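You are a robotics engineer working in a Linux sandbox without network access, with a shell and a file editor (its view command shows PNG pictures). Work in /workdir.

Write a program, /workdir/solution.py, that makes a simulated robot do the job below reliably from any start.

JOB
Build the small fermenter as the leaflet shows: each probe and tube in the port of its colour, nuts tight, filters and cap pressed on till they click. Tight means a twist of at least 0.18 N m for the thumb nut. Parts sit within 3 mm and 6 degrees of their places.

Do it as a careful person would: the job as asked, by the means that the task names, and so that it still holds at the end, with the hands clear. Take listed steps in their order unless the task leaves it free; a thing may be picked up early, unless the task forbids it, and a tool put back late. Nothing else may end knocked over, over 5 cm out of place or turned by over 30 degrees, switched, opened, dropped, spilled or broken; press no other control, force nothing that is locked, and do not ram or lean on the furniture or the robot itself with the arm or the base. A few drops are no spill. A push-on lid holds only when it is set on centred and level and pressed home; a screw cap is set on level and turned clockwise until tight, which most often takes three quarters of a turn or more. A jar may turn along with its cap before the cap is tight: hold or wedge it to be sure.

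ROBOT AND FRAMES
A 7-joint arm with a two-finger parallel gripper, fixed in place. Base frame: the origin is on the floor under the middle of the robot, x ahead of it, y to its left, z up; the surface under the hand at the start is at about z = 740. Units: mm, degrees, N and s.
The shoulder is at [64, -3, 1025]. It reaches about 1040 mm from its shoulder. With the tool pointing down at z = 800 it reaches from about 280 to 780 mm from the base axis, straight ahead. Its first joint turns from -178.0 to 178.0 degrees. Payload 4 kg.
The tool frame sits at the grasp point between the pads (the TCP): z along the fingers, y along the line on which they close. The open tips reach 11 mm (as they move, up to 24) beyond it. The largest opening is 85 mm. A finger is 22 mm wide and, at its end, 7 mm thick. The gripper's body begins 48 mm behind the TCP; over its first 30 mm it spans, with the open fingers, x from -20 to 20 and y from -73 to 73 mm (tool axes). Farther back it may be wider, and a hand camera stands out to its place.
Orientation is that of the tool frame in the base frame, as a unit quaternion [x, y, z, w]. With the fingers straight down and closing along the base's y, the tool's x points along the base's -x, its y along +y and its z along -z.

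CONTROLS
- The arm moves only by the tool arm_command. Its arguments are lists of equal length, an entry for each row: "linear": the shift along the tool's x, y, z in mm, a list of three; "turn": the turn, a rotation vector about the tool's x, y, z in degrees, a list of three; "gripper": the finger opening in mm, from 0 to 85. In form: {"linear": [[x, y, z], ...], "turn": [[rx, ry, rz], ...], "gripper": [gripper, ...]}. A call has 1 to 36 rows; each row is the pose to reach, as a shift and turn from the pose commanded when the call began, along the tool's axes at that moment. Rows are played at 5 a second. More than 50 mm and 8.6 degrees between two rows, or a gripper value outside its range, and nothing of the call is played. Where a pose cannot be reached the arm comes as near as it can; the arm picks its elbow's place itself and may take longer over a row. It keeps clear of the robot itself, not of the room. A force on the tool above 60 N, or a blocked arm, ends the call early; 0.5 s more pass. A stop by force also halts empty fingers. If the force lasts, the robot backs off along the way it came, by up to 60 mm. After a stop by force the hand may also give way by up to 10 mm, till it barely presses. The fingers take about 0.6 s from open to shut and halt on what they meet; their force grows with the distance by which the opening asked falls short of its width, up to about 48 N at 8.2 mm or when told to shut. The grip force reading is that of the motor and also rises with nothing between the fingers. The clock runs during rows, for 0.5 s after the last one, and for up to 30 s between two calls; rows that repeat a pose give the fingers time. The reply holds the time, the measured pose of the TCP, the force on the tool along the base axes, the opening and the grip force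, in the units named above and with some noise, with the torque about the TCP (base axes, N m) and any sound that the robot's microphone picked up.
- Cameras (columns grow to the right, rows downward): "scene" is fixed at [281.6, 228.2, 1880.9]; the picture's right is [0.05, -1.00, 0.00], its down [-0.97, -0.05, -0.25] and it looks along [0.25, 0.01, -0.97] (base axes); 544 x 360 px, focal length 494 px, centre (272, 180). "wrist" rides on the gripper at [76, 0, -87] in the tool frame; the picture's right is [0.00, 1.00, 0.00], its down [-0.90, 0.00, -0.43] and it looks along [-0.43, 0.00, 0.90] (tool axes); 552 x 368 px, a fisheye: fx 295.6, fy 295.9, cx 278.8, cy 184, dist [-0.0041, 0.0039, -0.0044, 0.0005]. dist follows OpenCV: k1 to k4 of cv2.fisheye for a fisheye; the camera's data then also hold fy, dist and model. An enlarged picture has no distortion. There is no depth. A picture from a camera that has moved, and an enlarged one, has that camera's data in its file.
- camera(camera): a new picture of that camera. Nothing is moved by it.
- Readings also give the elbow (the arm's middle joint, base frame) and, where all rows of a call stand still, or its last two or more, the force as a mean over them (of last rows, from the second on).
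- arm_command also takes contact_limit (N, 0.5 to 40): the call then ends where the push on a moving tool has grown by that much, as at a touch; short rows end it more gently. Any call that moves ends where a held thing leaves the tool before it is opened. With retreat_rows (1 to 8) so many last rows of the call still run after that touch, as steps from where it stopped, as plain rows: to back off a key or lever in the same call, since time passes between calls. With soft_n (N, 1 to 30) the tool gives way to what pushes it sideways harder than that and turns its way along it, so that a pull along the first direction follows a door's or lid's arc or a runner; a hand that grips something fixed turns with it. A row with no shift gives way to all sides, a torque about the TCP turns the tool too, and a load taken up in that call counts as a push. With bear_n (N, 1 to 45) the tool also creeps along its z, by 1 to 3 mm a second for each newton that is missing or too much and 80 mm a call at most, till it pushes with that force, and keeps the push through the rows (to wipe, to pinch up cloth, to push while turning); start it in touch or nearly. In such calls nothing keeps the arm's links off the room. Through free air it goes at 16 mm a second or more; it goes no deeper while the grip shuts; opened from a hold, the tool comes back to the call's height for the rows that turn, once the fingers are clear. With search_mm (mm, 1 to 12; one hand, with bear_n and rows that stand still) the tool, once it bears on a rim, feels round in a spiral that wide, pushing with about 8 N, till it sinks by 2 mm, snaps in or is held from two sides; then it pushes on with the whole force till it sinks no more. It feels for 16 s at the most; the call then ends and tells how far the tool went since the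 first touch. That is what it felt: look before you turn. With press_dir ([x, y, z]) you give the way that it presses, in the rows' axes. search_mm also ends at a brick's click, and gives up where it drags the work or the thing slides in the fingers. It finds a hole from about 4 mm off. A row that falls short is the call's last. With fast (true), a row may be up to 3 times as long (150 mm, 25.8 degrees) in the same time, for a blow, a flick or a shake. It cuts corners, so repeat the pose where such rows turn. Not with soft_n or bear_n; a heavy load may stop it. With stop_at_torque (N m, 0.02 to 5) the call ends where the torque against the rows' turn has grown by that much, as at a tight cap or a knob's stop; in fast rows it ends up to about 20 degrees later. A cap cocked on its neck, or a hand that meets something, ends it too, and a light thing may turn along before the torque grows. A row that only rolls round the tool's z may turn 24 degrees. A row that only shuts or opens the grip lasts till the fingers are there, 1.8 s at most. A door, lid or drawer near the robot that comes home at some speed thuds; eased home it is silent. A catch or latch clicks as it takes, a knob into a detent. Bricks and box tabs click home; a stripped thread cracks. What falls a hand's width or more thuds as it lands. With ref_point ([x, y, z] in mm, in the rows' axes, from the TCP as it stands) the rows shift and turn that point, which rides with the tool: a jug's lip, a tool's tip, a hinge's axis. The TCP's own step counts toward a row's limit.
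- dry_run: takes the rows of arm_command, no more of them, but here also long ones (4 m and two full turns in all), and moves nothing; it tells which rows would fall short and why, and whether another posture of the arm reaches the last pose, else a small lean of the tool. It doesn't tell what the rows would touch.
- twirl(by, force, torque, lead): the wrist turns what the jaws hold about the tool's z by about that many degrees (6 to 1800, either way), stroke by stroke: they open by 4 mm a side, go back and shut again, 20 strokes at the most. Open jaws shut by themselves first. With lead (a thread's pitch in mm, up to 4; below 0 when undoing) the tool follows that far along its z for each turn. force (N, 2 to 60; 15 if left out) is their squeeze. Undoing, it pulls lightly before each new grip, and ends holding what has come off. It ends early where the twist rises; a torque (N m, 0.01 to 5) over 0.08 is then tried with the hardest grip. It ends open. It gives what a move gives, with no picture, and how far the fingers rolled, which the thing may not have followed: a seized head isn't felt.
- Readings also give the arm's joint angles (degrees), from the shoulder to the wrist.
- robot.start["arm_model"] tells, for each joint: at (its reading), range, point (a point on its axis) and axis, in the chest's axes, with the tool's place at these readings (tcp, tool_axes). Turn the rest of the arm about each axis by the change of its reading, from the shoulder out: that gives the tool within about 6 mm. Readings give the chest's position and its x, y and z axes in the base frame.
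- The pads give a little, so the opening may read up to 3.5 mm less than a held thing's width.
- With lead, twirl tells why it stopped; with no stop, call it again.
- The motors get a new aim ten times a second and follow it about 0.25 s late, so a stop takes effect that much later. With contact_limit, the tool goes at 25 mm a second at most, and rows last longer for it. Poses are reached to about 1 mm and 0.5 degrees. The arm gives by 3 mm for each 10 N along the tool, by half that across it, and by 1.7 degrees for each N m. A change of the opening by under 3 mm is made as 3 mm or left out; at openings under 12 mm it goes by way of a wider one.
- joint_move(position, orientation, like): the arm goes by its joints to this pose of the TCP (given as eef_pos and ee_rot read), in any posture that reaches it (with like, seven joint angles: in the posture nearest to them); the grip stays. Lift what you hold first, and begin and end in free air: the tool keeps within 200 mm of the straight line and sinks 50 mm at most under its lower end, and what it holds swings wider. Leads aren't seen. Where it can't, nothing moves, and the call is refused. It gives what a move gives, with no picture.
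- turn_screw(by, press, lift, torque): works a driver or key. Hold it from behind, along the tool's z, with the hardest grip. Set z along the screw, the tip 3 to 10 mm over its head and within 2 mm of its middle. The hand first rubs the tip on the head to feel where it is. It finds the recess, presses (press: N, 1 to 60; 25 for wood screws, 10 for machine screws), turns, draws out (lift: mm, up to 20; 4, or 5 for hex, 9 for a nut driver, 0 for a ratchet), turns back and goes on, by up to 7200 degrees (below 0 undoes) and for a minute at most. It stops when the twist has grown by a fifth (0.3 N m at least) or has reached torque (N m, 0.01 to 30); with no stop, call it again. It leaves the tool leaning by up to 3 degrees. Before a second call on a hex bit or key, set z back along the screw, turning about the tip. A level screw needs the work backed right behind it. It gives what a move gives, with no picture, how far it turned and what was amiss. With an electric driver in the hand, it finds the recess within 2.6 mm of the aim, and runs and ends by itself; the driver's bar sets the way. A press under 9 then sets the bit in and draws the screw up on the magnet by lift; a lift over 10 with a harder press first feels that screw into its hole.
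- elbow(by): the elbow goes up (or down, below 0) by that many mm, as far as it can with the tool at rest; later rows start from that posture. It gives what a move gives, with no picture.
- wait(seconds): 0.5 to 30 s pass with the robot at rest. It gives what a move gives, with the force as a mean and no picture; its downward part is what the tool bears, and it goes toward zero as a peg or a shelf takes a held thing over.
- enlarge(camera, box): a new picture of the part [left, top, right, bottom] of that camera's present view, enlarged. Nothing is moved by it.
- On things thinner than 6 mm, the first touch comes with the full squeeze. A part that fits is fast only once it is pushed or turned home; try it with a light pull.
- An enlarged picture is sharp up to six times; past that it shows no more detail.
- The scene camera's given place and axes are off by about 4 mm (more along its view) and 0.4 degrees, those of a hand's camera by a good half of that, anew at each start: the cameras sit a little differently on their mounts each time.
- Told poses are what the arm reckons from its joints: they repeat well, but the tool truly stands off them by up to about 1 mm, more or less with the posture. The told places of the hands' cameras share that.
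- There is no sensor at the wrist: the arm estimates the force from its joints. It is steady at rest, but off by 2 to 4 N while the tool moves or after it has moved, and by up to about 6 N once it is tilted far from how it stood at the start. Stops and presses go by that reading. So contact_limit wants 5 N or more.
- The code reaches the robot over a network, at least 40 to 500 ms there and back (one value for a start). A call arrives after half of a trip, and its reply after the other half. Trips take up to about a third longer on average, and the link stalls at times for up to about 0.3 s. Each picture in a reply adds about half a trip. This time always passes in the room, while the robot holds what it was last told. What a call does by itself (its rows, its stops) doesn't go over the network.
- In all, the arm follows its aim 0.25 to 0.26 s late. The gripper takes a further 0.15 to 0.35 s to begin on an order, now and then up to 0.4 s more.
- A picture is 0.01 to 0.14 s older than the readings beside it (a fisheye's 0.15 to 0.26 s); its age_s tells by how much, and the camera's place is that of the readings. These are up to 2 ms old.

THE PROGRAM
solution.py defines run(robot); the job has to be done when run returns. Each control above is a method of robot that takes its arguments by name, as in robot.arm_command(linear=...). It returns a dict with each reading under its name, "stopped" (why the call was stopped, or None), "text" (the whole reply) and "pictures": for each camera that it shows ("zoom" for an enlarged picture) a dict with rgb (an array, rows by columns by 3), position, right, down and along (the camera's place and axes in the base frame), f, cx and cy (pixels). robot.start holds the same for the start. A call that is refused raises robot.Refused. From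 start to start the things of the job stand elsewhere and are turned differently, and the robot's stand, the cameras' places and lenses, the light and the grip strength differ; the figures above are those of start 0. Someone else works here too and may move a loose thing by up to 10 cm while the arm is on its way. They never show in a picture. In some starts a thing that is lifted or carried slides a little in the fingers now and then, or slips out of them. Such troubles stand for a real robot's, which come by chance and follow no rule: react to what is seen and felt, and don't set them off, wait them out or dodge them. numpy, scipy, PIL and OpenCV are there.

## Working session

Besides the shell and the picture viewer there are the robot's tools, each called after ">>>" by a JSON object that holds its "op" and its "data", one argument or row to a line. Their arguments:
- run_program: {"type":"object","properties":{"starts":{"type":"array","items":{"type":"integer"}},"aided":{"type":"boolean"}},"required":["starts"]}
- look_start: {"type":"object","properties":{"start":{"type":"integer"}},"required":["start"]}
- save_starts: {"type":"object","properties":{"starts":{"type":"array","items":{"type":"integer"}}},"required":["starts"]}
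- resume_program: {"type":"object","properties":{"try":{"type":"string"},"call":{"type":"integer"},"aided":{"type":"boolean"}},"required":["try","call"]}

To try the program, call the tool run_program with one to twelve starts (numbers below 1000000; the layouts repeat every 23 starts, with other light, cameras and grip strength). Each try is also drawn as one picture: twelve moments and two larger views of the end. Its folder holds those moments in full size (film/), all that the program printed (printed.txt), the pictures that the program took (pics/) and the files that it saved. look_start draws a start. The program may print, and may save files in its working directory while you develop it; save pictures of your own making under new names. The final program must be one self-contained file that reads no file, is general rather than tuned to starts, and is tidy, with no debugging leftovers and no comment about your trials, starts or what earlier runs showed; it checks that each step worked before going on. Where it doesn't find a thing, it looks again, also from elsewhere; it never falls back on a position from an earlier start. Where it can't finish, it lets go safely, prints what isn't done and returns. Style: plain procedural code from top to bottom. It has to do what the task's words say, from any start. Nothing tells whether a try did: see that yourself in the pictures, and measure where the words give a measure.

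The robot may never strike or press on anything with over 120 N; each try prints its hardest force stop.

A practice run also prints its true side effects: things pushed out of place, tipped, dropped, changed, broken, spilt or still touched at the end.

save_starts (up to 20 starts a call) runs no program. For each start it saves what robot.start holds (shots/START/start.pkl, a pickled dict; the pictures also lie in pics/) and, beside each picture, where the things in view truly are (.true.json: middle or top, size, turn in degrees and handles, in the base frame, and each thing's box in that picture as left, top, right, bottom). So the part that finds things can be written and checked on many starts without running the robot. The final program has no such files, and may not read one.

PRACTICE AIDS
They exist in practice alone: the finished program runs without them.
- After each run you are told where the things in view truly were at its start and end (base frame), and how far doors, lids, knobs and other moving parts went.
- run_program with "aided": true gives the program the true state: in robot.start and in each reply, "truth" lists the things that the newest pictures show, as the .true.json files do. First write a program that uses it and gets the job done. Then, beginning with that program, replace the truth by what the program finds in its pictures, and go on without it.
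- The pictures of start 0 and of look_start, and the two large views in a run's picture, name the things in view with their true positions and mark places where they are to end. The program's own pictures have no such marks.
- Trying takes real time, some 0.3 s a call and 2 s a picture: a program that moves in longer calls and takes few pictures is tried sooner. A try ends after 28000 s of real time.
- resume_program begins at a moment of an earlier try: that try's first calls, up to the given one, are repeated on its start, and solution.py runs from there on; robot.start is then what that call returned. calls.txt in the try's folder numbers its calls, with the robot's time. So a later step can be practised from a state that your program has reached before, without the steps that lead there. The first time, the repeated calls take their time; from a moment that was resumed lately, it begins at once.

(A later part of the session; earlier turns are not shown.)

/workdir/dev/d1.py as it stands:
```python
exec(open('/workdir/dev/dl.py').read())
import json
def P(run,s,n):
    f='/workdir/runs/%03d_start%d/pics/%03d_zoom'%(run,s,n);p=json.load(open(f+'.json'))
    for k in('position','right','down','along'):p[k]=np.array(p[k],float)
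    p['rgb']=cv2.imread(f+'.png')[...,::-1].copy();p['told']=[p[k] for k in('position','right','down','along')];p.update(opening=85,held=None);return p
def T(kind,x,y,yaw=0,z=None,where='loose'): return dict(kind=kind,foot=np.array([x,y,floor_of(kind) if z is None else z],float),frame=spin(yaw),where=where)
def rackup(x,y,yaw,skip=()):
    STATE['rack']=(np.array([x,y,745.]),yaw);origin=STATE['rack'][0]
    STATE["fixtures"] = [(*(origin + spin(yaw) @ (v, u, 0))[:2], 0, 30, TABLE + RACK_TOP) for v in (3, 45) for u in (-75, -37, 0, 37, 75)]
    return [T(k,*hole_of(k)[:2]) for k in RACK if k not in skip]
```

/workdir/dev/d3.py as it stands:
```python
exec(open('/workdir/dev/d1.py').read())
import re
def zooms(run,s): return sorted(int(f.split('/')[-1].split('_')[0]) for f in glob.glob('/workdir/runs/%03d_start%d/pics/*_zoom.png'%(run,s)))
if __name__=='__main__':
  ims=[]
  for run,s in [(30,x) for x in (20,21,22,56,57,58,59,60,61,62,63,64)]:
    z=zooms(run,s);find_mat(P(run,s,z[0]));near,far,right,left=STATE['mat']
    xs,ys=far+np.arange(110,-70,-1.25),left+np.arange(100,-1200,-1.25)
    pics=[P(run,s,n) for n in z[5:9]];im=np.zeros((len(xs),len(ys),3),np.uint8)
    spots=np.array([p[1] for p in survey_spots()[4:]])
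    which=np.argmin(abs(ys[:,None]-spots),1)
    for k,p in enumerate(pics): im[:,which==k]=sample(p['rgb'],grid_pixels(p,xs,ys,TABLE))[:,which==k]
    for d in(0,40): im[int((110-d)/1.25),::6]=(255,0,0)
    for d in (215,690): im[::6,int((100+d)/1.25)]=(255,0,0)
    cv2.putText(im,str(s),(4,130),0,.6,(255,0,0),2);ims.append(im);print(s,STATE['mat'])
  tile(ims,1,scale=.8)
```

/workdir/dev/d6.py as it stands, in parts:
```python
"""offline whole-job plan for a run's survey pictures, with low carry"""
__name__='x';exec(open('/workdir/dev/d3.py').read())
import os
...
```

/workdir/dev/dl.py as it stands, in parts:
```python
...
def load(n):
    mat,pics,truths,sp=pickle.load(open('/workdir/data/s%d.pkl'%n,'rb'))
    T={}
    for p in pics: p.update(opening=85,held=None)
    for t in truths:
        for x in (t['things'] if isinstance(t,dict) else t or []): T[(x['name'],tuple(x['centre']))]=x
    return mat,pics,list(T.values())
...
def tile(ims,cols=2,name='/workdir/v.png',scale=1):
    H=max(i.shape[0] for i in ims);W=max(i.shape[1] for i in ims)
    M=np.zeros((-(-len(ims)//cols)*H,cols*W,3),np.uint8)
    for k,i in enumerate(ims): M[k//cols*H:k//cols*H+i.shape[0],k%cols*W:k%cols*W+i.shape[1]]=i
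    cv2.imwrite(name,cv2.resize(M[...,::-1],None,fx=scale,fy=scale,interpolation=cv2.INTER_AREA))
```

>>> {"op": "run_program", "data": {
  "starts": [138,139,140,141,142,143,144,145,146,148,149,150]
}}

```text
start 138: the program ran to its end; ended at 1383 s after 762 calls; force stops 0; side effects: none; picture: runs/032_start138/film.png
truly, at the start (base frame, mm): fermenter vessel middle [604.0, 162.0, 808.0], turned -96.0 degrees; stirrer shaft middle [669.0, -58.0, 812.0], turned -92.0 degrees; impeller middle [421.0, 414.0, 749.0], turned 115.0 degrees; impeller middle [579.0, -166.0, 749.0], turned -56.0 degrees; spacer sleeve middle [412.0, 134.0, 750.0], turned -161.0 degrees; gasket ring middle [557.0, -37.0, 754.0], turned -96.0 degrees; head plate middle [619.0, 414.0, 756.0], turned 37.0 degrees; air sparger middle [720.0, 12.0, 811.0], turned -92.0 degrees; harvest tube middle [670.0, -10.0, 803.0], turned -92.0 degrees; acidity probe middle [717.0, -35.0, 801.0], turned -92.0 degrees; oxygen probe middle [716.0, -83.0, 801.0], turned -92.0 degrees; temperature probe middle [714.0, -131.0, 801.0], turned -92.0 degrees; exhaust condenser middle [667.0, -106.0, 793.0], turned -92.0 degrees; stirrer motor middle [632.0, 705.0, 776.0], turned 111.0 degrees; thumb nut middle [398.0, 190.0, 747.0], turned 23.0 degrees; thumb nut middle [480.0, 622.0, 747.0], turned 14.0 degrees
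truly, at the end (base frame, mm): fermenter vessel middle [603.0, 161.0, 808.0], turned -96.0 degrees; head plate middle [603.0, 160.0, 866.0], turned -96.0 degrees; air sparger middle [589.0, 192.0, 831.0], turned 98.0 degrees; harvest tube middle [583.0, 129.0, 839.0], turned -72.0 degrees; acidity probe middle [567.0, 163.0, 847.0], turned -21.0 degrees; oxygen probe middle [619.0, 125.0, 847.0], turned -52.0 degrees; temperature probe middle [626.0, 190.0, 847.0], turned -1.0 degrees; exhaust condenser middle [640.0, 156.0, 883.0], turned -61.0 degrees; stirrer motor middle [604.0, 159.0, 897.0], turned 21.0 degrees; thumb nut middle [552.0, 110.0, 867.0], turned -23.0 degrees; thumb nut middle [563.0, 220.0, 867.0], turned -26.0 degrees; thumb nut middle [675.0, 154.0, 867.0], turned -165.0 degrees; air filter middle [588.0, 194.0, 901.0], turned -94.0 degrees; exhaust filter middle [640.0, 156.0, 935.0], turned 38.0 degrees; tube cap middle [581.0, 130.0, 897.0], turned -69.0 degrees

start 139: the program ran to its end; ended at 2132 s after 938 calls; force stops 0; side effects: none; picture: runs/032_start139/film.png
truly, at the start (base frame, mm): fermenter vessel middle [593.0, 179.0, 808.0], turned 99.0 degrees; stirrer shaft middle [690.0, -128.0, 812.0], turned -95.0 degrees; impeller middle [432.0, 305.0, 749.0], turned -60.0 degrees; impeller middle [423.0, 150.0, 749.0], turned 142.0 degrees; spacer sleeve middle [459.0, 36.0, 750.0], turned 81.0 degrees; gasket ring middle [483.0, -87.0, 754.0], turned -91.0 degrees; head plate middle [652.0, 420.0, 756.0], turned -85.0 degrees; air sparger middle [745.0, -61.0, 811.0], turned -95.0 degrees; harvest tube middle [694.0, -80.0, 803.0], turned -95.0 degrees; acidity probe middle [740.0, -108.0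, 801.0], turned -95.0 degrees; oxygen probe middle [736.0, -156.0, 801.0], turned -95.0 degrees; temperature probe middle [732.0, -204.0, 801.0], turned -95.0 degrees; exhaust condenser middle [686.0, -176.0, 793.0], turned -95.0 degrees; stirrer motor middle [735.0, 239.0, 776.0], turned -3.0 degrees; thumb nut middle [326.0, 176.0, 747.0], turned 179.0 degrees; thumb nut middle [361.0, 351.0, 747.0], turned 109.0 degrees
truly, at the end (base frame, mm): fermenter vessel middle [593.0, 179.0, 808.0], turned 99.0 degrees; head plate middle [592.0, 180.0, 866.0], turned 98.0 degrees; air sparger middle [616.0, 150.0, 831.0], turned -9.0 degrees; harvest tube middle [605.0, 214.0, 839.0], turned -94.0 degrees; acidity probe middle [628.0, 186.0, 847.0], turned -127.0 degrees; oxygen probe middle [570.0, 208.0, 847.0], turned 46.0 degrees; temperature probe middle [579.0, 145.0, 847.0], turned 86.0 degrees; exhaust condenser middle [556.0, 174.0, 883.0], turned -15.0 degrees; stirrer motor middle [593.0, 179.0, 897.0], turned 9.0 degrees; thumb nut middle [630.0, 241.0, 867.0], turned -167.0 degrees; thumb nut middle [521.0, 168.0, 867.0], turned 46.0 degrees; thumb nut middle [647.0, 131.0, 867.0], turned -33.0 degrees; air filter middle [615.0, 151.0, 901.0], turned -21.0 degrees; exhaust filter middle [556.0, 174.0, 935.0], turned -122.0 degrees; tube cap middle [606.0, 214.0, 897.0], turned 72.0 degrees

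start 140: the program ran to its end; ended at 1512 s after 801 calls; force stops 0; side effects: none; picture: runs/032_start140/film.png
truly, at the start (base frame, mm): fermenter vessel middle [674.0, 174.0, 808.0], turned -97.0 degrees; stirrer shaft middle [727.0, -78.0, 812.0], turned -94.0 degrees; impeller middle [513.0, 336.0, 749.0], turned -174.0 degrees; impeller middle [420.0, 314.0, 749.0], turned 88.0 degrees; spacer sleeve middle [483.0, -106.0, 750.0], turned -16.0 degrees; gasket ring middle [590.0, -22.0, 754.0], turned -98.0 degrees; head plate middle [679.0, 495.0, 756.0], turned -177.0 degrees; air sparger middle [781.0, -10.0, 811.0], turned -94.0 degrees; harvest tube middle [730.0, -30.0, 803.0], turned -94.0 degrees; acidity probe middle [777.0, -57.0, 801.0], turned -94.0 degrees; oxygen probe middle [773.0, -105.0, 801.0], turned -94.0 degrees; temperature probe middle [770.0, -153.0, 801.0], turned -94.0 degrees; exhaust condenser middle [724.0, -126.0, 793.0], turned -94.0 degrees; stirrer motor middle [328.0, 399.0, 776.0], turned 123.0 degrees; thumb nut middle [453.0, 382.0, 747.0], turned 1.0 degrees; thumb nut middle [477.0, 196.0, 747.0], turned -149.0 degrees
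truly, at the end (base frame, mm): fermenter vessel middle [674.0, 174.0, 808.0], turned -97.0 degrees; head plate middle [674.0, 174.0, 866.0], turned -97.0 degrees; air sparger middle [659.0, 208.0, 831.0], turned -152.0 degrees; harvest tube middle [652.0, 144.0, 839.0], turned -115.0 degrees; acidity probe middle [637.0, 178.0, 847.0], turned -143.0 degrees; oxygen probe middle [689.0, 140.0, 847.0], turned -67.0 degrees; temperature probe middle [696.0, 204.0, 847.0], turned -24.0 degrees; exhaust condenser middle [712.0, 169.0, 883.0], turned -53.0 degrees; stirrer motor middle [675.0, 174.0, 897.0], turned 83.0 degrees; thumb nut middle [745.0, 166.0, 867.0], turned -55.0 degrees; thumb nut middle [621.0, 125.0, 867.0], turned 176.0 degrees; thumb nut middle [634.0, 234.0, 867.0], turned -27.0 degrees; air filter middle [661.0, 208.0, 901.0], turned 148.0 degrees; exhaust filter middle [712.0, 169.0, 935.0], turned 15.0 degrees; tube cap middle [652.0, 145.0, 897.0], turned -52.0 degrees

start 141: the program ran to its end; ended at 1543 s after 836 calls; force stops 0; side effects: none; picture: runs/032_start141/film.png
truly, at the start (base frame, mm): fermenter vessel middle [631.0, 146.0, 808.0], turned 87.0 degrees; stirrer shaft middle [674.0, -138.0, 812.0], turned -76.0 degrees; impeller middle [484.0, 482.0, 749.0], turned 107.0 degrees; impeller middle [435.0, 212.0, 749.0], turned -8.0 degrees; spacer sleeve middle [530.0, -186.0, 750.0], turned 11.0 degrees; gasket ring middle [469.0, -76.0, 754.0], turned -100.0 degrees; head plate middle [643.0, 391.0, 756.0], turned -72.0 degrees; air sparger middle [705.0, -57.0, 811.0], turned -76.0 degrees; harvest tube middle [663.0, -91.0, 803.0], turned -76.0 degrees; acidity probe middle [715.0,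 -103.0, 801.0], turned -76.0 degrees; oxygen probe middle [727.0, -149.0, 801.0], turned -76.0 degrees; temperature probe middle [739.0, -196.0, 801.0], turned -76.0 degrees; exhaust condenser middle [686.0, -184.0, 793.0], turned -76.0 degrees; stirrer motor middle [360.0, 490.0, 776.0], turned -38.0 degrees; thumb nut middle [464.0, 574.0, 747.0], turned -121.0 degrees; thumb nut middle [403.0, 134.0, 747.0], turned -105.0 degrees
truly, at the end (base frame, mm): fermenter vessel middle [631.0, 146.0, 808.0], turned 87.0 degrees; head plate middle [631.0, 147.0, 866.0], turned 87.0 degrees; air sparger middle [648.0, 112.0, 831.0], turned -26.0 degrees; harvest tube middle [652.0, 177.0, 839.0], turned -44.0 degrees; acidity probe middle [668.0, 144.0, 847.0], turned 3.0 degrees; oxygen probe middle [614.0, 179.0, 847.0], turned 65.0 degrees; temperature probe middle [611.0, 116.0, 847.0], turned 159.0 degrees; exhaust condenser middle [594.0, 149.0, 883.0], turned 4.0 degrees; stirrer motor middle [631.0, 147.0, 897.0], turned -79.0 degrees; thumb nut middle [674.0, 89.0, 867.0], turned 161.0 degrees; thumb nut middle [680.0, 199.0, 867.0], turned -134.0 degrees; thumb nut middle [559.0, 150.0, 867.0], turned -145.0 degrees; air filter middle [647.0, 114.0, 901.0], turned -127.0 degrees; exhaust filter middle [594.0, 149.0, 935.0], turned 25.0 degrees; tube cap middle [650.0, 178.0, 897.0], turned 144.0 degrees

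start 142: the program ran to its end; ended at 1584 s after 743 calls; force stops 0; side effects: none; picture: runs/032_start142/film.png
truly, at the start (base frame, mm): fermenter vessel middle [641.0, 79.0, 808.0], turned -92.0 degrees; stirrer shaft middle [679.0, -172.0, 812.0], turned -89.0 degrees; impeller middle [362.0, 248.0, 749.0], turned 140.0 degrees; impeller middle [383.0, -132.0, 749.0], turned -105.0 degrees; spacer sleeve middle [510.0, 84.0, 750.0], turned 126.0 degrees; gasket ring middle [496.0, -106.0, 754.0], turned -88.0 degrees; head plate middle [612.0, 322.0, 756.0], turned 2.0 degrees; air sparger middle [727.0, -100.0, 811.0], turned -89.0 degrees; harvest tube middle [678.0, -124.0, 803.0], turned -89.0 degrees; acidity probe middle [727.0, -147.0, 801.0], turned -89.0 degrees; oxygen probe middle [728.0, -195.0, 801.0], turned -89.0 degrees; temperature probe middle [729.0, -243.0, 801.0], turned -89.0 degrees; exhaust condenser middle [680.0, -220.0, 793.0], turned -89.0 degrees; stirrer motor middle [543.0, 497.0, 776.0], turned 131.0 degrees; thumb nut middle [309.0, 394.0, 747.0], turned -148.0 degrees; thumb nut middle [641.0, 494.0, 747.0], turned -45.0 degrees
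truly, at the end (base frame, mm): fermenter vessel middle [641.0, 80.0, 808.0], turned -92.0 degrees; head plate middle [640.0, 80.0, 866.0], turned -93.0 degrees; air sparger middle [623.0, 112.0, 831.0], turned 90.0 degrees; harvest tube middle [620.0, 49.0, 839.0], turned 12.0 degrees; acidity probe middle [603.0, 82.0, 847.0], turned 27.0 degrees; oxygen probe middle [657.0, 48.0, 847.0], turned 31.0 degrees; temperature probe middle [660.0, 111.0, 847.0], turned -14.0 degrees; exhaust condenser middle [678.0, 79.0, 883.0], turned -19.0 degrees; stirrer motor middle [641.0, 81.0, 897.0], turned 80.0 degrees; thumb nut middle [593.0, 26.0, 867.0], turned -148.0 degrees; thumb nut middle [597.0, 137.0, 867.0], turned -77.0 degrees; thumb nut middle [713.0, 77.0, 867.0], turned -119.0 degrees; air filter middle [624.0, 113.0, 901.0], turned -136.0 degrees; exhaust filter middle [678.0, 79.0, 935.0], turned -1.0 degrees; tube cap middle [621.0, 48.0, 897.0], turned -105.0 degrees

start 143: the program ran to its end; ended at 1525 s after 806 calls; force stops 0; side effects: none; picture: runs/032_start143/film.png
truly, at the start (base frame, mm): fermenter vessel middle [646.0, 224.0, 808.0], turned -79.0 degrees; stirrer shaft middle [691.0, -42.0, 812.0], turned -99.0 degrees; impeller middle [443.0, 158.0, 749.0], turned 52.0 degrees; impeller middle [366.0, 212.0, 749.0], turned 7.0 degrees; spacer sleeve middle [427.0, 319.0, 750.0], turned 97.0 degrees; gasket ring middle [545.0, -67.0, 754.0], turned -57.0 degrees; head plate middle [650.0, 433.0, 756.0], turned -84.0 degrees; air sparger middle [751.0, 20.0, 811.0], turned -99.0 degrees; harvest tube middle [698.0, 5.0, 803.0], turned -99.0 degrees; acidity probe middle [742.0, -26.0, 801.0], turned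 -99.0 degrees; oxygen probe middle [735.0, -74.0, 801.0], turned -99.0 degrees; temperature probe middle [727.0, -121.0, 801.0], turned -99.0 degrees; exhaust condenser middle [683.0, -90.0, 793.0], turned -99.0 degrees; stirrer motor middle [506.0, 483.0, 776.0], turned 59.0 degrees; thumb nut middle [563.0, 89.0, 747.0], turned -26.0 degrees; thumb nut middle [648.0, 688.0, 747.0], turned 101.0 degrees
truly, at the end (base frame, mm): fermenter vessel middle [646.0, 224.0, 808.0], turned -80.0 degrees; head plate middle [645.0, 223.0, 866.0], turned -80.0 degrees; air sparger middle [621.0, 252.0, 831.0], turned -99.0 degrees; harvest tube middle [633.0, 189.0, 839.0], turned -128.0 degrees; acidity probe middle [609.0, 216.0, 847.0], turned -109.0 degrees; oxygen probe middle [669.0, 196.0, 847.0], turned 170.0 degrees; temperature probe middle [658.0, 259.0, 847.0], turned -19.0 degrees; exhaust condenser middle [682.0, 230.0, 883.0], turned -59.0 degrees; stirrer motor middle [646.0, 224.0, 897.0], turned -156.0 degrees; thumb nut middle [610.0, 161.0, 867.0], turned -33.0 degrees; thumb nut middle [590.0, 270.0, 867.0], turned -42.0 degrees; air filter middle [622.0, 252.0, 901.0], turned 5.0 degrees; exhaust filter middle [682.0, 230.0, 935.0], turned -158.0 degrees; tube cap middle [632.0, 188.0, 897.0], turned 25.0 degrees

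start 144: the program ran to its end; ended at 1545 s after 766 calls; force stops 0; side effects: none; picture: runs/032_start144/film.png
truly, at the start (base frame, mm): fermenter vessel middle [620.0, 212.0, 808.0], turned -4.0 degrees; stirrer shaft middle [704.0, -118.0, 812.0], turned -91.0 degrees; impeller middle [467.0, 486.0, 749.0], turned -1.0 degrees; impeller middle [706.0, 39.0, 749.0], turned -72.0 degrees; spacer sleeve middle [791.0, 40.0, 750.0], turned -58.0 degrees; gasket ring middle [573.0, -58.0, 754.0], turned -105.0 degrees; head plate middle [704.0, 407.0, 756.0], turned -86.0 degrees; air sparger middle [755.0, -48.0, 811.0], turned -91.0 degrees; harvest tube middle [705.0, -70.0, 803.0], turned -91.0 degrees; acidity probe middle [753.0, -95.0, 801.0], turned -91.0 degrees; oxygen probe middle [752.0, -143.0, 801.0], turned -91.0 degrees; temperature probe middle [751.0, -191.0, 801.0], turned -91.0 degrees; exhaust condenser middle [703.0, -166.0, 793.0], turned -91.0 degrees; stirrer motor middle [658.0, 599.0, 776.0], turned 86.0 degrees; thumb nut middle [747.0, 230.0, 747.0], turned -40.0 degrees; thumb nut middle [378.0, 171.0, 747.0], turned -75.0 degrees
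truly, at the end (base frame, mm): fermenter vessel middle [621.0, 212.0, 808.0], turned -5.0 degrees; head plate middle [621.0, 212.0, 866.0], turned -5.0 degrees; air sparger middle [588.0, 195.0, 831.0], turned -34.0 degrees; harvest tube middle [652.0, 192.0, 839.0], turned -141.0 degrees; acidity probe middle [619.0, 176.0, 847.0], turned 29.0 degrees; oxygen probe middle [655.0, 228.0, 847.0], turned -31.0 degrees; temperature probe middle [591.0, 233.0, 847.0], turned -72.0 degrees; exhaust condenser middle [624.0, 249.0, 883.0], turned -78.0 degrees; stirrer motor middle [622.0, 212.0, 897.0], turned 125.0 degrees; thumb nut middle [626.0, 284.0, 867.0], turned -7.0 degrees; thumb nut middle [672.0, 161.0, 867.0], turned -153.0 degrees; thumb nut middle [562.0, 170.0, 867.0], turned -38.0 degrees; air filter middle [587.0, 197.0, 901.0], turned -55.0 degrees; exhaust filter middle [624.0, 249.0, 935.0], turned -91.0 degrees; tube cap middle [651.0, 191.0, 897.0], turned -143.0 degrees

start 145: the program ran to its end; ended at 1493 s after 793 calls; force stops 0; side effects: none; picture: runs/032_start145/film.png
truly, at the start (base frame, mm): fermenter vessel middle [604.0, 235.0, 808.0], turned -81.0 degrees; stirrer shaft middle [673.0, 21.0, 812.0], turned -92.0 degrees; impeller middle [388.0, 227.0, 749.0], turned -90.0 degrees; impeller middle [443.0, -25.0, 749.0], turned 142.0 degrees; spacer sleeve middle [423.0, 403.0, 750.0], turned 116.0 degrees; gasket ring middle [554.0, 14.0, 754.0], turned -90.0 degrees; head plate middle [648.0, 475.0, 756.0], turned -80.0 degrees; air sparger middle [725.0, 90.0, 811.0], turned -92.0 degrees; harvest tube middle [675.0, 69.0, 803.0], turned -92.0 degrees; acidity probe middle [722.0, 43.0,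 801.0], turned -92.0 degrees; oxygen probe middle [720.0, -5.0, 801.0], turned -92.0 degrees; temperature probe middle [718.0, -53.0, 801.0], turned -92.0 degrees; exhaust condenser middle [671.0, -27.0, 793.0], turned -92.0 degrees; stirrer motor middle [490.0, 741.0, 776.0], turned -73.0 degrees; thumb nut middle [627.0, 629.0, 747.0], turned 94.0 degrees; thumb nut middle [424.0, 335.0, 747.0], turned -116.0 degrees
truly, at the end (base frame, mm): fermenter vessel middle [604.0, 235.0, 808.0], turned -81.0 degrees; head plate middle [604.0, 236.0, 866.0], turned -81.0 degrees; air sparger middle [581.0, 266.0, 831.0], turned 86.0 degrees; harvest tube middle [590.0, 201.0, 839.0], turned -50.0 degrees; acidity probe middle [568.0, 231.0, 847.0], turned -122.0 degrees; oxygen probe middle [628.0, 208.0, 847.0], turned -9.0 degrees; temperature probe middle [617.0, 271.0, 847.0], turned -13.0 degrees; exhaust condenser middle [641.0, 243.0, 883.0], turned -32.0 degrees; stirrer motor middle [604.0, 236.0, 897.0], turned -143.0 degrees; thumb nut middle [549.0, 282.0, 867.0], turned -17.0 degrees; thumb nut middle [567.0, 174.0, 867.0], turned -151.0 degrees; thumb nut middle [675.0, 247.0, 867.0], turned -122.0 degrees; air filter middle [580.0, 264.0, 901.0], turned 28.0 degrees; exhaust filter middle [641.0, 243.0, 935.0], turned -93.0 degrees; tube cap middle [591.0, 202.0, 897.0], turned 147.0 degrees

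start 146: the program ran to its end; ended at 1328 s after 742 calls; force stops 0; side effects: none; picture: runs/032_start146/film.png
truly, at the start (base frame, mm): fermenter vessel middle [634.0, 5.0, 808.0], turned -89.0 degrees; stirrer shaft middle [678.0, -240.0, 812.0], turned -88.0 degrees; impeller middle [459.0, 161.0, 749.0], turned 27.0 degrees; impeller middle [534.0, 137.0, 749.0], turned 6.0 degrees; spacer sleeve middle [448.0, 214.0, 750.0], turned 173.0 degrees; gasket ring middle [452.0, -111.0, 754.0], turned -87.0 degrees; head plate middle [638.0, 318.0, 756.0], turned -91.0 degrees; air sparger middle [724.0, -168.0, 811.0], turned -88.0 degrees; harvest tube middle [676.0, -193.0, 803.0], turned -88.0 degrees; acidity probe middle [725.0, -215.0, 801.0], turned -88.0 degrees; oxygen probe middle [727.0, -263.0, 801.0], turned -88.0 degrees; temperature probe middle [728.0, -311.0, 801.0], turned -88.0 degrees; exhaust condenser middle [680.0, -288.0, 793.0], turned -88.0 degrees; stirrer motor middle [700.0, 137.0, 776.0], turned 61.0 degrees; thumb nut middle [425.0, 69.0, 747.0], turned 48.0 degrees; thumb nut middle [697.0, 205.0, 747.0], turned -178.0 degrees
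truly, at the end (base frame, mm): fermenter vessel middle [633.0, 4.0, 808.0], turned -89.0 degrees; head plate middle [633.0, 3.0, 866.0], turned -89.0 degrees; air sparger middle [614.0, 34.0, 831.0], turned 51.0 degrees; harvest tube middle [616.0, -29.0, 839.0], turned -28.0 degrees; acidity probe middle [596.0, 2.0, 847.0], turned 52.0 degrees; oxygen probe middle [653.0, -28.0, 847.0], turned 153.0 degrees; temperature probe middle [652.0, 35.0, 847.0], turned 12.0 degrees; exhaust condenser middle [671.0, 3.0, 883.0], turned -58.0 degrees; stirrer motor middle [634.0, 3.0, 897.0], turned 41.0 degrees; thumb nut middle [705.0, 5.0, 867.0], turned 42.0 degrees; thumb nut middle [586.0, 58.0, 867.0], turned 105.0 degrees; thumb nut middle [588.0, -52.0, 867.0], turned -107.0 degrees; air filter middle [614.0, 36.0, 901.0], turned 88.0 degrees; exhaust filter middle [671.0, 3.0, 935.0], turned -23.0 degrees; tube cap middle [615.0, -29.0, 897.0], turned -120.0 degrees

start 148: the program ran to its end; ended at 1560 s after 741 calls; force stops 0; side effects: none; picture: runs/032_start148/film.png
truly, at the start (base frame, mm): fermenter vessel middle [680.0, 93.0, 808.0], turned -3.0 degrees; stirrer shaft middle [707.0, -150.0, 812.0], turned -90.0 degrees; impeller middle [462.0, 438.0, 749.0], turned 95.0 degrees; impeller middle [494.0, 173.0, 749.0], turned -57.0 degrees; spacer sleeve middle [442.0, -42.0, 750.0], turned -61.0 degrees; gasket ring middle [577.0, -135.0, 754.0], turned -91.0 degrees; head plate middle [688.0, 330.0, 756.0], turned -116.0 degrees; air sparger middle [757.0, -79.0, 811.0], turned -90.0 degrees; harvest tube middle [707.0, -102.0, 803.0], turned -90.0 degrees; acidity probe middle [755.0, -126.0, 801.0], turned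 -90.0 degrees; oxygen probe middle [755.0, -174.0, 801.0], turned -90.0 degrees; temperature probe middle [754.0, -222.0, 801.0], turned -90.0 degrees; exhaust condenser middle [707.0, -198.0, 793.0], turned -90.0 degrees; stirrer motor middle [467.0, 301.0, 776.0], turned 44.0 degrees; thumb nut middle [606.0, 483.0, 747.0], turned -88.0 degrees; thumb nut middle [401.0, 439.0, 747.0], turned -90.0 degrees
truly, at the end (base frame, mm): fermenter vessel middle [681.0, 93.0, 808.0], turned -4.0 degrees; head plate middle [682.0, 93.0, 866.0], turned -4.0 degrees; air sparger middle [648.0, 75.0, 831.0], turned -40.0 degrees; acidity probe middle [680.0, 56.0, 847.0], turned -101.0 degrees; oxygen probe middle [715.0, 109.0, 847.0], turned -30.0 degrees; temperature probe middle [651.0, 113.0, 847.0], turned -80.0 degrees; exhaust condenser middle [685.0, 130.0, 883.0], turned -80.0 degrees; stirrer motor middle [683.0, 93.0, 897.0], turned 55.0 degrees; thumb nut middle [623.0, 51.0, 867.0], turned -125.0 degrees; thumb nut middle [686.0, 165.0, 867.0], turned -97.0 degrees; thumb nut middle [733.0, 44.0, 867.0], turned -69.0 degrees; air filter middle [649.0, 77.0, 901.0], turned -180.0 degrees; exhaust filter middle [685.0, 130.0, 935.0], turned 69.0 degrees

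start 149: the program ran to its end; ended at 1681 s after 899 calls; force stops 0; side effects: none; picture: runs/032_start149/film.png
truly, at the start (base frame, mm): fermenter vessel middle [714.0, 197.0, 808.0], turned 91.0 degrees; stirrer shaft middle [710.0, -95.0, 812.0], turned -96.0 degrees; impeller middle [633.0, 31.0, 749.0], turned -90.0 degrees; impeller middle [525.0, -148.0, 749.0], turned 89.0 degrees; spacer sleeve middle [560.0, 339.0, 750.0], turned -152.0 degrees; gasket ring middle [515.0, 4.0, 754.0], turned -79.0 degrees; head plate middle [706.0, 402.0, 756.0], turned -98.0 degrees; air sparger middle [767.0, -30.0, 811.0], turned -96.0 degrees; harvest tube middle [715.0, -47.0, 803.0], turned -96.0 degrees; acidity probe middle [760.0, -76.0, 801.0], turned -96.0 degrees; oxygen probe middle [755.0, -124.0, 801.0], turned -96.0 degrees; temperature probe middle [750.0, -172.0, 801.0], turned -96.0 degrees; exhaust condenser middle [705.0, -143.0, 793.0], turned -96.0 degrees; stirrer motor middle [555.0, 610.0, 776.0], turned -44.0 degrees; thumb nut middle [595.0, 262.0, 747.0], turned 9.0 degrees; thumb nut middle [522.0, 490.0, 747.0], turned 116.0 degrees
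truly, at the end (base frame, mm): fermenter vessel middle [712.0, 194.0, 808.0], turned 88.0 degrees; head plate middle [711.0, 194.0, 866.0], turned 88.0 degrees; air sparger middle [728.0, 161.0, 831.0], turned -77.0 degrees; harvest tube middle [730.0, 224.0, 839.0], turned -67.0 degrees; acidity probe middle [748.0, 192.0, 847.0], turned -16.0 degrees; oxygen probe middle [694.0, 226.0, 847.0], turned 35.0 degrees; temperature probe middle [692.0, 162.0, 847.0], turned -6.0 degrees; exhaust condenser middle [674.0, 196.0, 883.0], turned -66.0 degrees; stirrer motor middle [711.0, 194.0, 897.0], turned -94.0 degrees; thumb nut middle [640.0, 197.0, 867.0], turned -12.0 degrees; thumb nut middle [756.0, 138.0, 867.0], turned 57.0 degrees; thumb nut middle [760.0, 248.0, 867.0], turned -42.0 degrees; air filter middle [729.0, 162.0, 901.0], turned 87.0 degrees; exhaust filter middle [674.0, 196.0, 935.0], turned 26.0 degrees; tube cap middle [731.0, 226.0, 897.0], turned -127.0 degrees

start 150: the program ran to its end; ended at 1570 s after 744 calls; force stops 0; side effects: none; picture: runs/032_start150/film.png
truly, at the start (base frame, mm): fermenter vessel middle [600.0, 105.0, 808.0], turned -90.0 degrees; stirrer shaft middle [682.0, -126.0, 812.0], turned -98.0 degrees; impeller middle [317.0, 371.0, 749.0], turned 108.0 degrees; impeller middle [384.0, 33.0, 749.0], turned 118.0 degrees; spacer sleeve middle [734.0, 52.0, 750.0], turned -21.0 degrees; gasket ring middle [550.0, -78.0, 754.0], turned -90.0 degrees; head plate middle [630.0, 424.0, 756.0], turned 156.0 degrees; air sparger middle [741.0, -62.0, 811.0], turned -98.0 degrees; harvest tube middle [689.0, -78.0, 803.0], turned -98.0 degrees; acidity probe middle [733.0, -108.0,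 801.0], turned -98.0 degrees; oxygen probe middle [727.0, -156.0, 801.0], turned -98.0 degrees; temperature probe middle [720.0, -203.0, 801.0], turned -98.0 degrees; exhaust condenser middle [676.0, -173.0, 793.0], turned -98.0 degrees; stirrer motor middle [468.0, 569.0, 776.0], turned -73.0 degrees; thumb nut middle [572.0, 569.0, 747.0], turned 133.0 degrees; thumb nut middle [484.0, 318.0, 747.0], turned -65.0 degrees
truly, at the end (base frame, mm): fermenter vessel middle [600.0, 106.0, 808.0], turned -90.0 degrees; head plate middle [600.0, 106.0, 866.0], turned -89.0 degrees; air sparger middle [582.0, 137.0, 831.0], turned 42.0 degrees; harvest tube middle [581.0, 73.0, 839.0], turned -88.0 degrees; acidity probe middle [563.0, 106.0, 847.0], turned 61.0 degrees; oxygen probe middle [619.0, 75.0, 847.0], turned 23.0 degrees; temperature probe middle [618.0, 139.0, 847.0], turned 113.0 degrees; exhaust condenser middle [637.0, 107.0, 883.0], turned -39.0 degrees; stirrer motor middle [600.0, 106.0, 897.0], turned -113.0 degrees; thumb nut middle [554.0, 161.0, 867.0], turned 75.0 degrees; thumb nut middle [672.0, 106.0, 867.0], turned -114.0 degrees; thumb nut middle [554.0, 51.0, 867.0], turned -88.0 degrees; air filter middle [581.0, 138.0, 901.0], turned 143.0 degrees; exhaust filter middle [637.0, 107.0, 935.0], turned 9.0 degrees; tube cap middle [582.0, 73.0, 897.0], turned -10.0 degrees
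```

```bash
cd /workdir; ls runs/032_start143/film | tr '\n' ' '; cat runs/032_*/printed.txt | wc -c; cat > dev/e1.py <<'E'
__name__='x';exec(open('/workdir/dev/d3.py').read())
run=int(sys.argv[1]);ims=[]
for s in map(int,sys.argv[2:]):
    z=zooms(run,s);im=P(run,s,z[-1])['rgb'];cv2.putText(im,str(s),(4,30),0,1,(255,0,0),2);ims.append(im)
tile(ims,4,scale=.68)
E
python dev/e1.py 32 138 139 140 141 142 143 144 145 146 148 149 150
```

```text
00_0s.png 01_43s.png 02_120s.png 03_169s.png 04_237s.png 05_365s.png 06_509s.png 07_782s.png 08_917s.png 09_1074s.png 10_1322s.png 11_1525s.png 0
```

View /workdir/v.png

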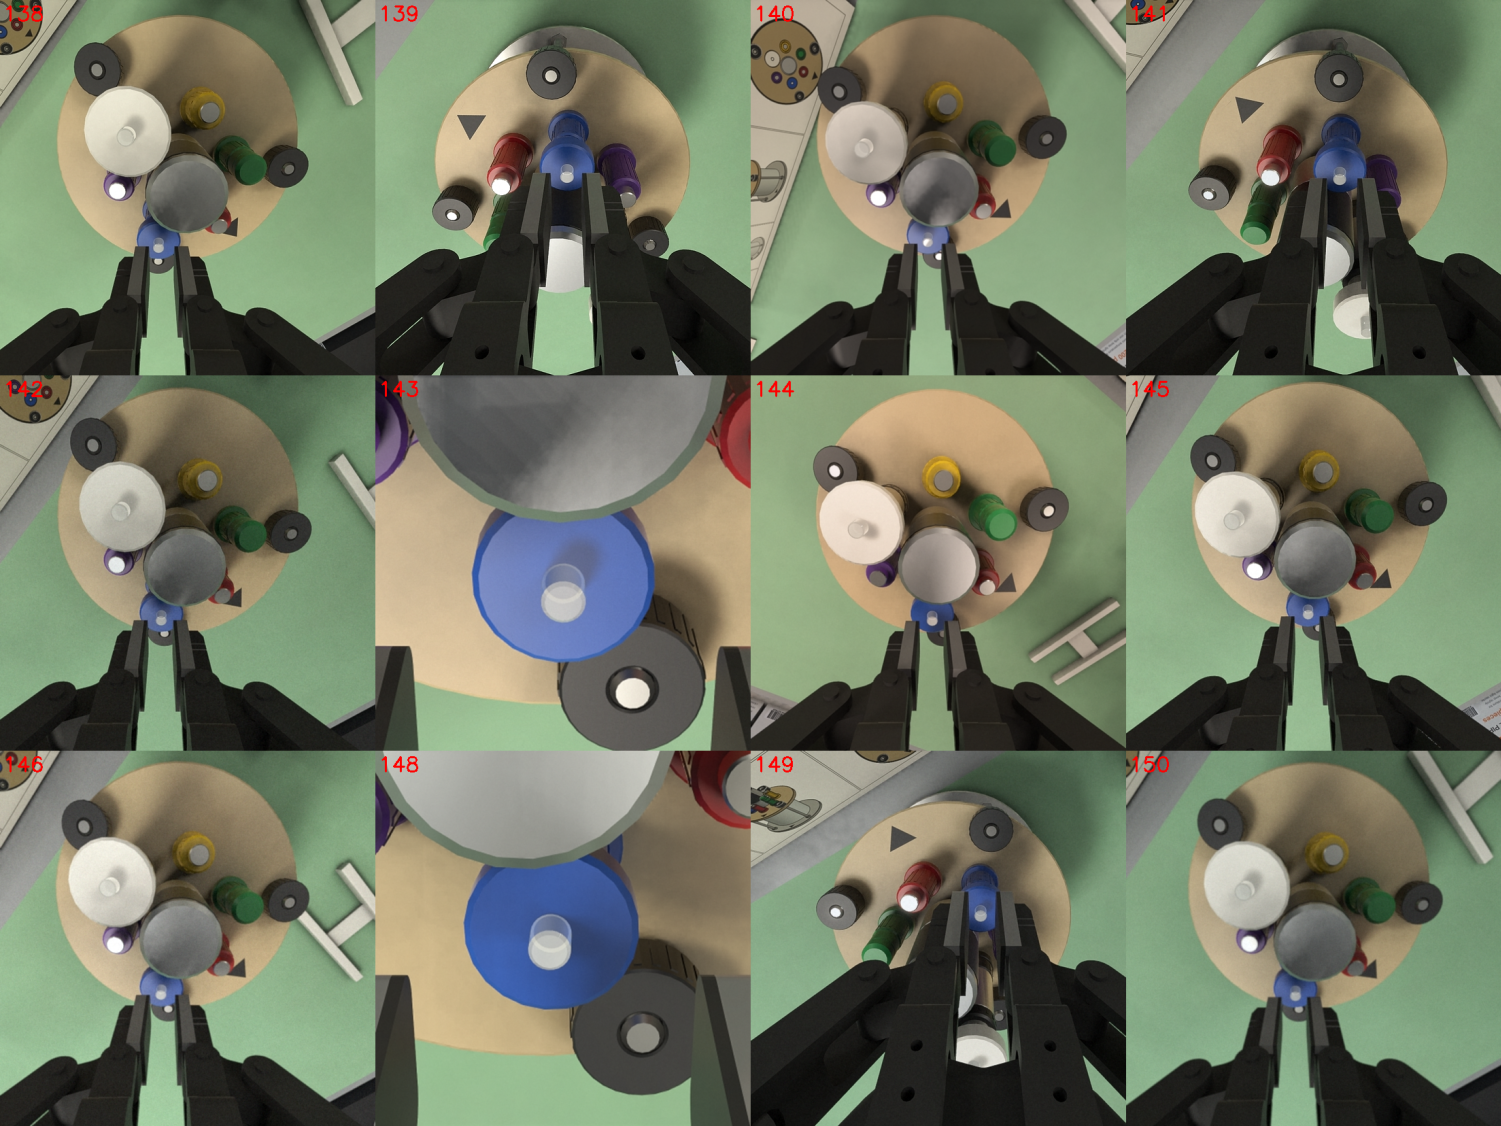

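```bash
cd /workdir && cat > dev/e2.py <<'E'
"""searches (wide pictures) after the first survey; prints the picture before each"""
__name__='x';exec(open('/workdir/dev/d3.py').read())
run=int(sys.argv[1])
for s in map(int,sys.argv[2:]):
    z=zooms(run,s);ts=[float(l.split()[1]) for l in open('/workdir/runs/%03d_start%d/calls.txt'%(run,s)) if 'enlarge' in l]
    cs=[int(l.split()[0]) for l in open('/workdir/runs/%03d_start%d/calls.txt'%(run,s)) if 'enlarge' in l]
    o=[];last=-99
    for k,n in enumerate(z):
        j=json.load(open('/workdir/runs/%03d_start%d/pics/%03d_zoom.json'%(run,s,n)))
        if k>18 and j['position'][2]>1095 and j['f']<480 and j['position'][2]<1160 and 395<j['f']<470:
            if ts[k]-last>40:o.append('P%d>P%d(t%.0f,+%d calls)'%(z[k-1],n,ts[k],cs[k]-cs[k-1]))
            last=ts[k]
    print(s,*o)
E
python dev/e2.py 32 138 139 140 141 142 143 144 145 146 148 149 150; python - <<'E'
__name__='x';exec(open('/workdir/dev/d3.py').read())
tile([P(32,s,zooms(32,s)[-2])['rgb'] for s in(143,148)],2)
E
```

```text
138
139
140
141
142
143
144
145
146
148
149
150
```

View /workdir/v.png

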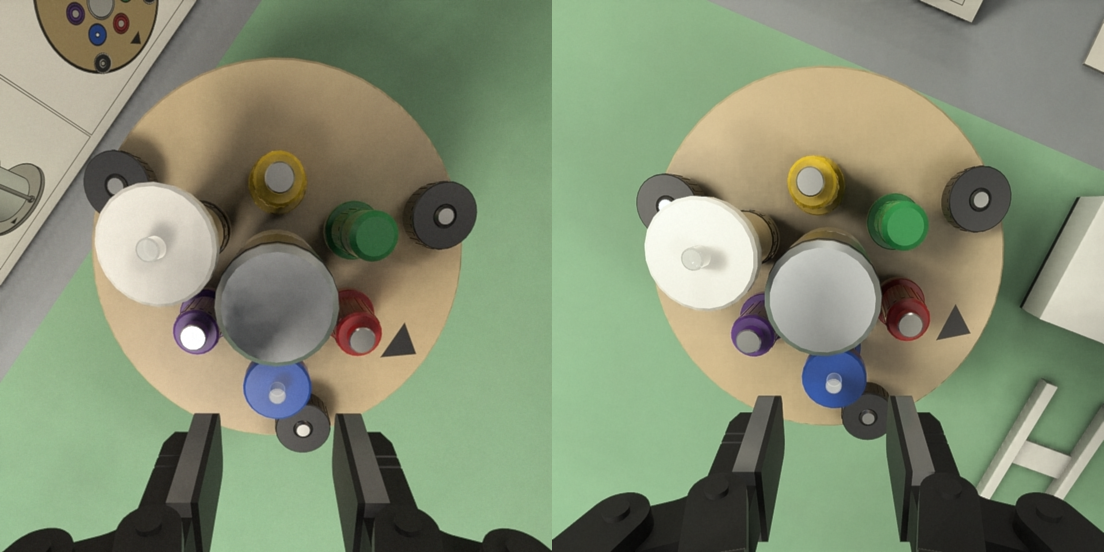

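```bash
cd /workdir && cat runs/030_start57/pics/876_zoom.json; echo; cat runs/030_start56/pics/586_zoom.json; echo; cat runs/030_start56/pics/580_zoom.json; echo; cat > dev/e2.py <<'E'
"""searches (wide pictures from 400 mm) after the calibration; sheet of the picture before, the wide one and the next"""
__name__='x';exec(open('/workdir/dev/d3.py').read())
run=int(sys.argv[1]);ims=[]
for s in map(int,sys.argv[2:]):
    z=zooms(run,s);L=[l.split() for l in open('/workdir/runs/%03d_start%d/calls.txt'%(run,s)) if 'enlarge' in l]
    o=[];last=-99
    for k,n in enumerate(z):
        j=json.load(open('/workdir/runs/%03d_start%d/pics/%03d_zoom.json'%(run,s,n)));t=float(L[k][1])
        if k>17 and j['position'][2]>1080 and j['f']<520 and abs(j['position'][2]-750-400*abs(j['along'][2]))<60:
            if t-last>30:
                o.append('P%d>P%d(t%.0f,+%d,f%.0f)'%(z[k-1],n,t,int(L[k][0])-int(L[k-1][0]),j['f']))
                for m in z[k-1:k+1]:
                    im=P(run,s,m)['rgb'];cv2.putText(im,'%d:%d'%(s,m),(4,40),0,1.4,(255,0,0),3);ims.append(im)
            last=t
    print(s,*o)
if ims: tile(ims[:36],6,scale=.42)
E
python dev/e2.py 32 138 139 140 141 142 143 144 145 146 148 149 150
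```

```text
{"position": [510.1, 554.7, 1148.7], "right": [0.7782, -0.628, -0.0016], "down": [-0.6278, -0.778, 0.0212], "along": [-0.0146, -0.0156, -0.9997], "f": 390.5, "cx": 277.5, "cy": 328.6, "age_s": 0.232}
{"position": [758.0, 56.1, 1150.1], "right": [0.0798, -0.9968, 0.0021], "down": [-0.9829, -0.0783, 0.1667], "along": [-0.166, -0.0154, -0.986], "f": 390.6, "cx": 275.3, "cy": 328.5, "age_s": 0.19}
{"position": [756.4, 193.8, 1015.5], "right": [0.383, -0.9237, -0.0016], "down": [-0.8336, -0.3464, 0.4303], "along": [-0.3981, -0.1635, -0.9027], "f": 340.5, "cx": 74.3, "cy": 198.6, "age_s": 0.175}
138 P129>P135(t218,+5,f392) P612>P613(t1052,+1,f520) P655>P656(t1120,+1,f503) P693>P698(t1200,+5,f389)
139 P169>P174(t340,+5,f390) P205>P216(t418,+10,f391) P755>P766(t1642,+11,f391) P827>P836(t1792,+9,f390) P856>P866(t1861,+9,f390) P941>P946(t2010,+5,f500)
140 P701>P702(t1246,+1,f513)
141 P106>P112(t175,+5,f391) P749>P754(t1308,+5,f507) P778>P789(t1355,+11,f391) P809>P818(t1412,+9,f389) P838>P848(t1466,+9,f390)
142 P633>P634(t1268,+1,f502) P655>P656(t1322,+1,f516)
143 P666>P667(t1200,+1,f505) P700>P711(t1282,+11,f389) P732>P741(t1344,+9,f390)
144
145 P656>P657(t1140,+1,f515) P669>P679(t1188,+10,f391)
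146 P638>P639(t1080,+1,f504)
148 P155>P160(t288,+5,f391)
149 P204>P209(t343,+5,f491) P215>P226(t378,+10,f391) P241>P251(t433,+9,f390) P889>P894(t1584,+5,f514)
150 P233>P238(t441,+5,f392) P646>P647(t1269,+1,f504) P668>P669(t1321,+1,f497)
```

```bash
cd /workdir && sed -i "s/j\['f'\]<520/j['f']<400/" dev/e2.py && python dev/e2.py 32 138 139 140 141 142 143 144 145 146 148 149 150
```

```text
138 P129>P135(t218,+5,f392) P693>P698(t1200,+5,f389)
139 P169>P174(t340,+5,f390) P205>P216(t418,+10,f391) P755>P766(t1642,+11,f391) P827>P836(t1792,+9,f390) P856>P866(t1861,+9,f390)
140
141 P106>P112(t175,+5,f391) P778>P789(t1355,+11,f391) P809>P818(t1412,+9,f389) P838>P848(t1466,+9,f390)
142
143 P700>P711(t1282,+11,f389) P732>P741(t1344,+9,f390)
144
145 P669>P679(t1188,+10,f391)
146
148 P155>P160(t288,+5,f391)
149 P215>P226(t378,+10,f391) P241>P251(t433,+9,f390)
150 P233>P238(t441,+5,f392)
```

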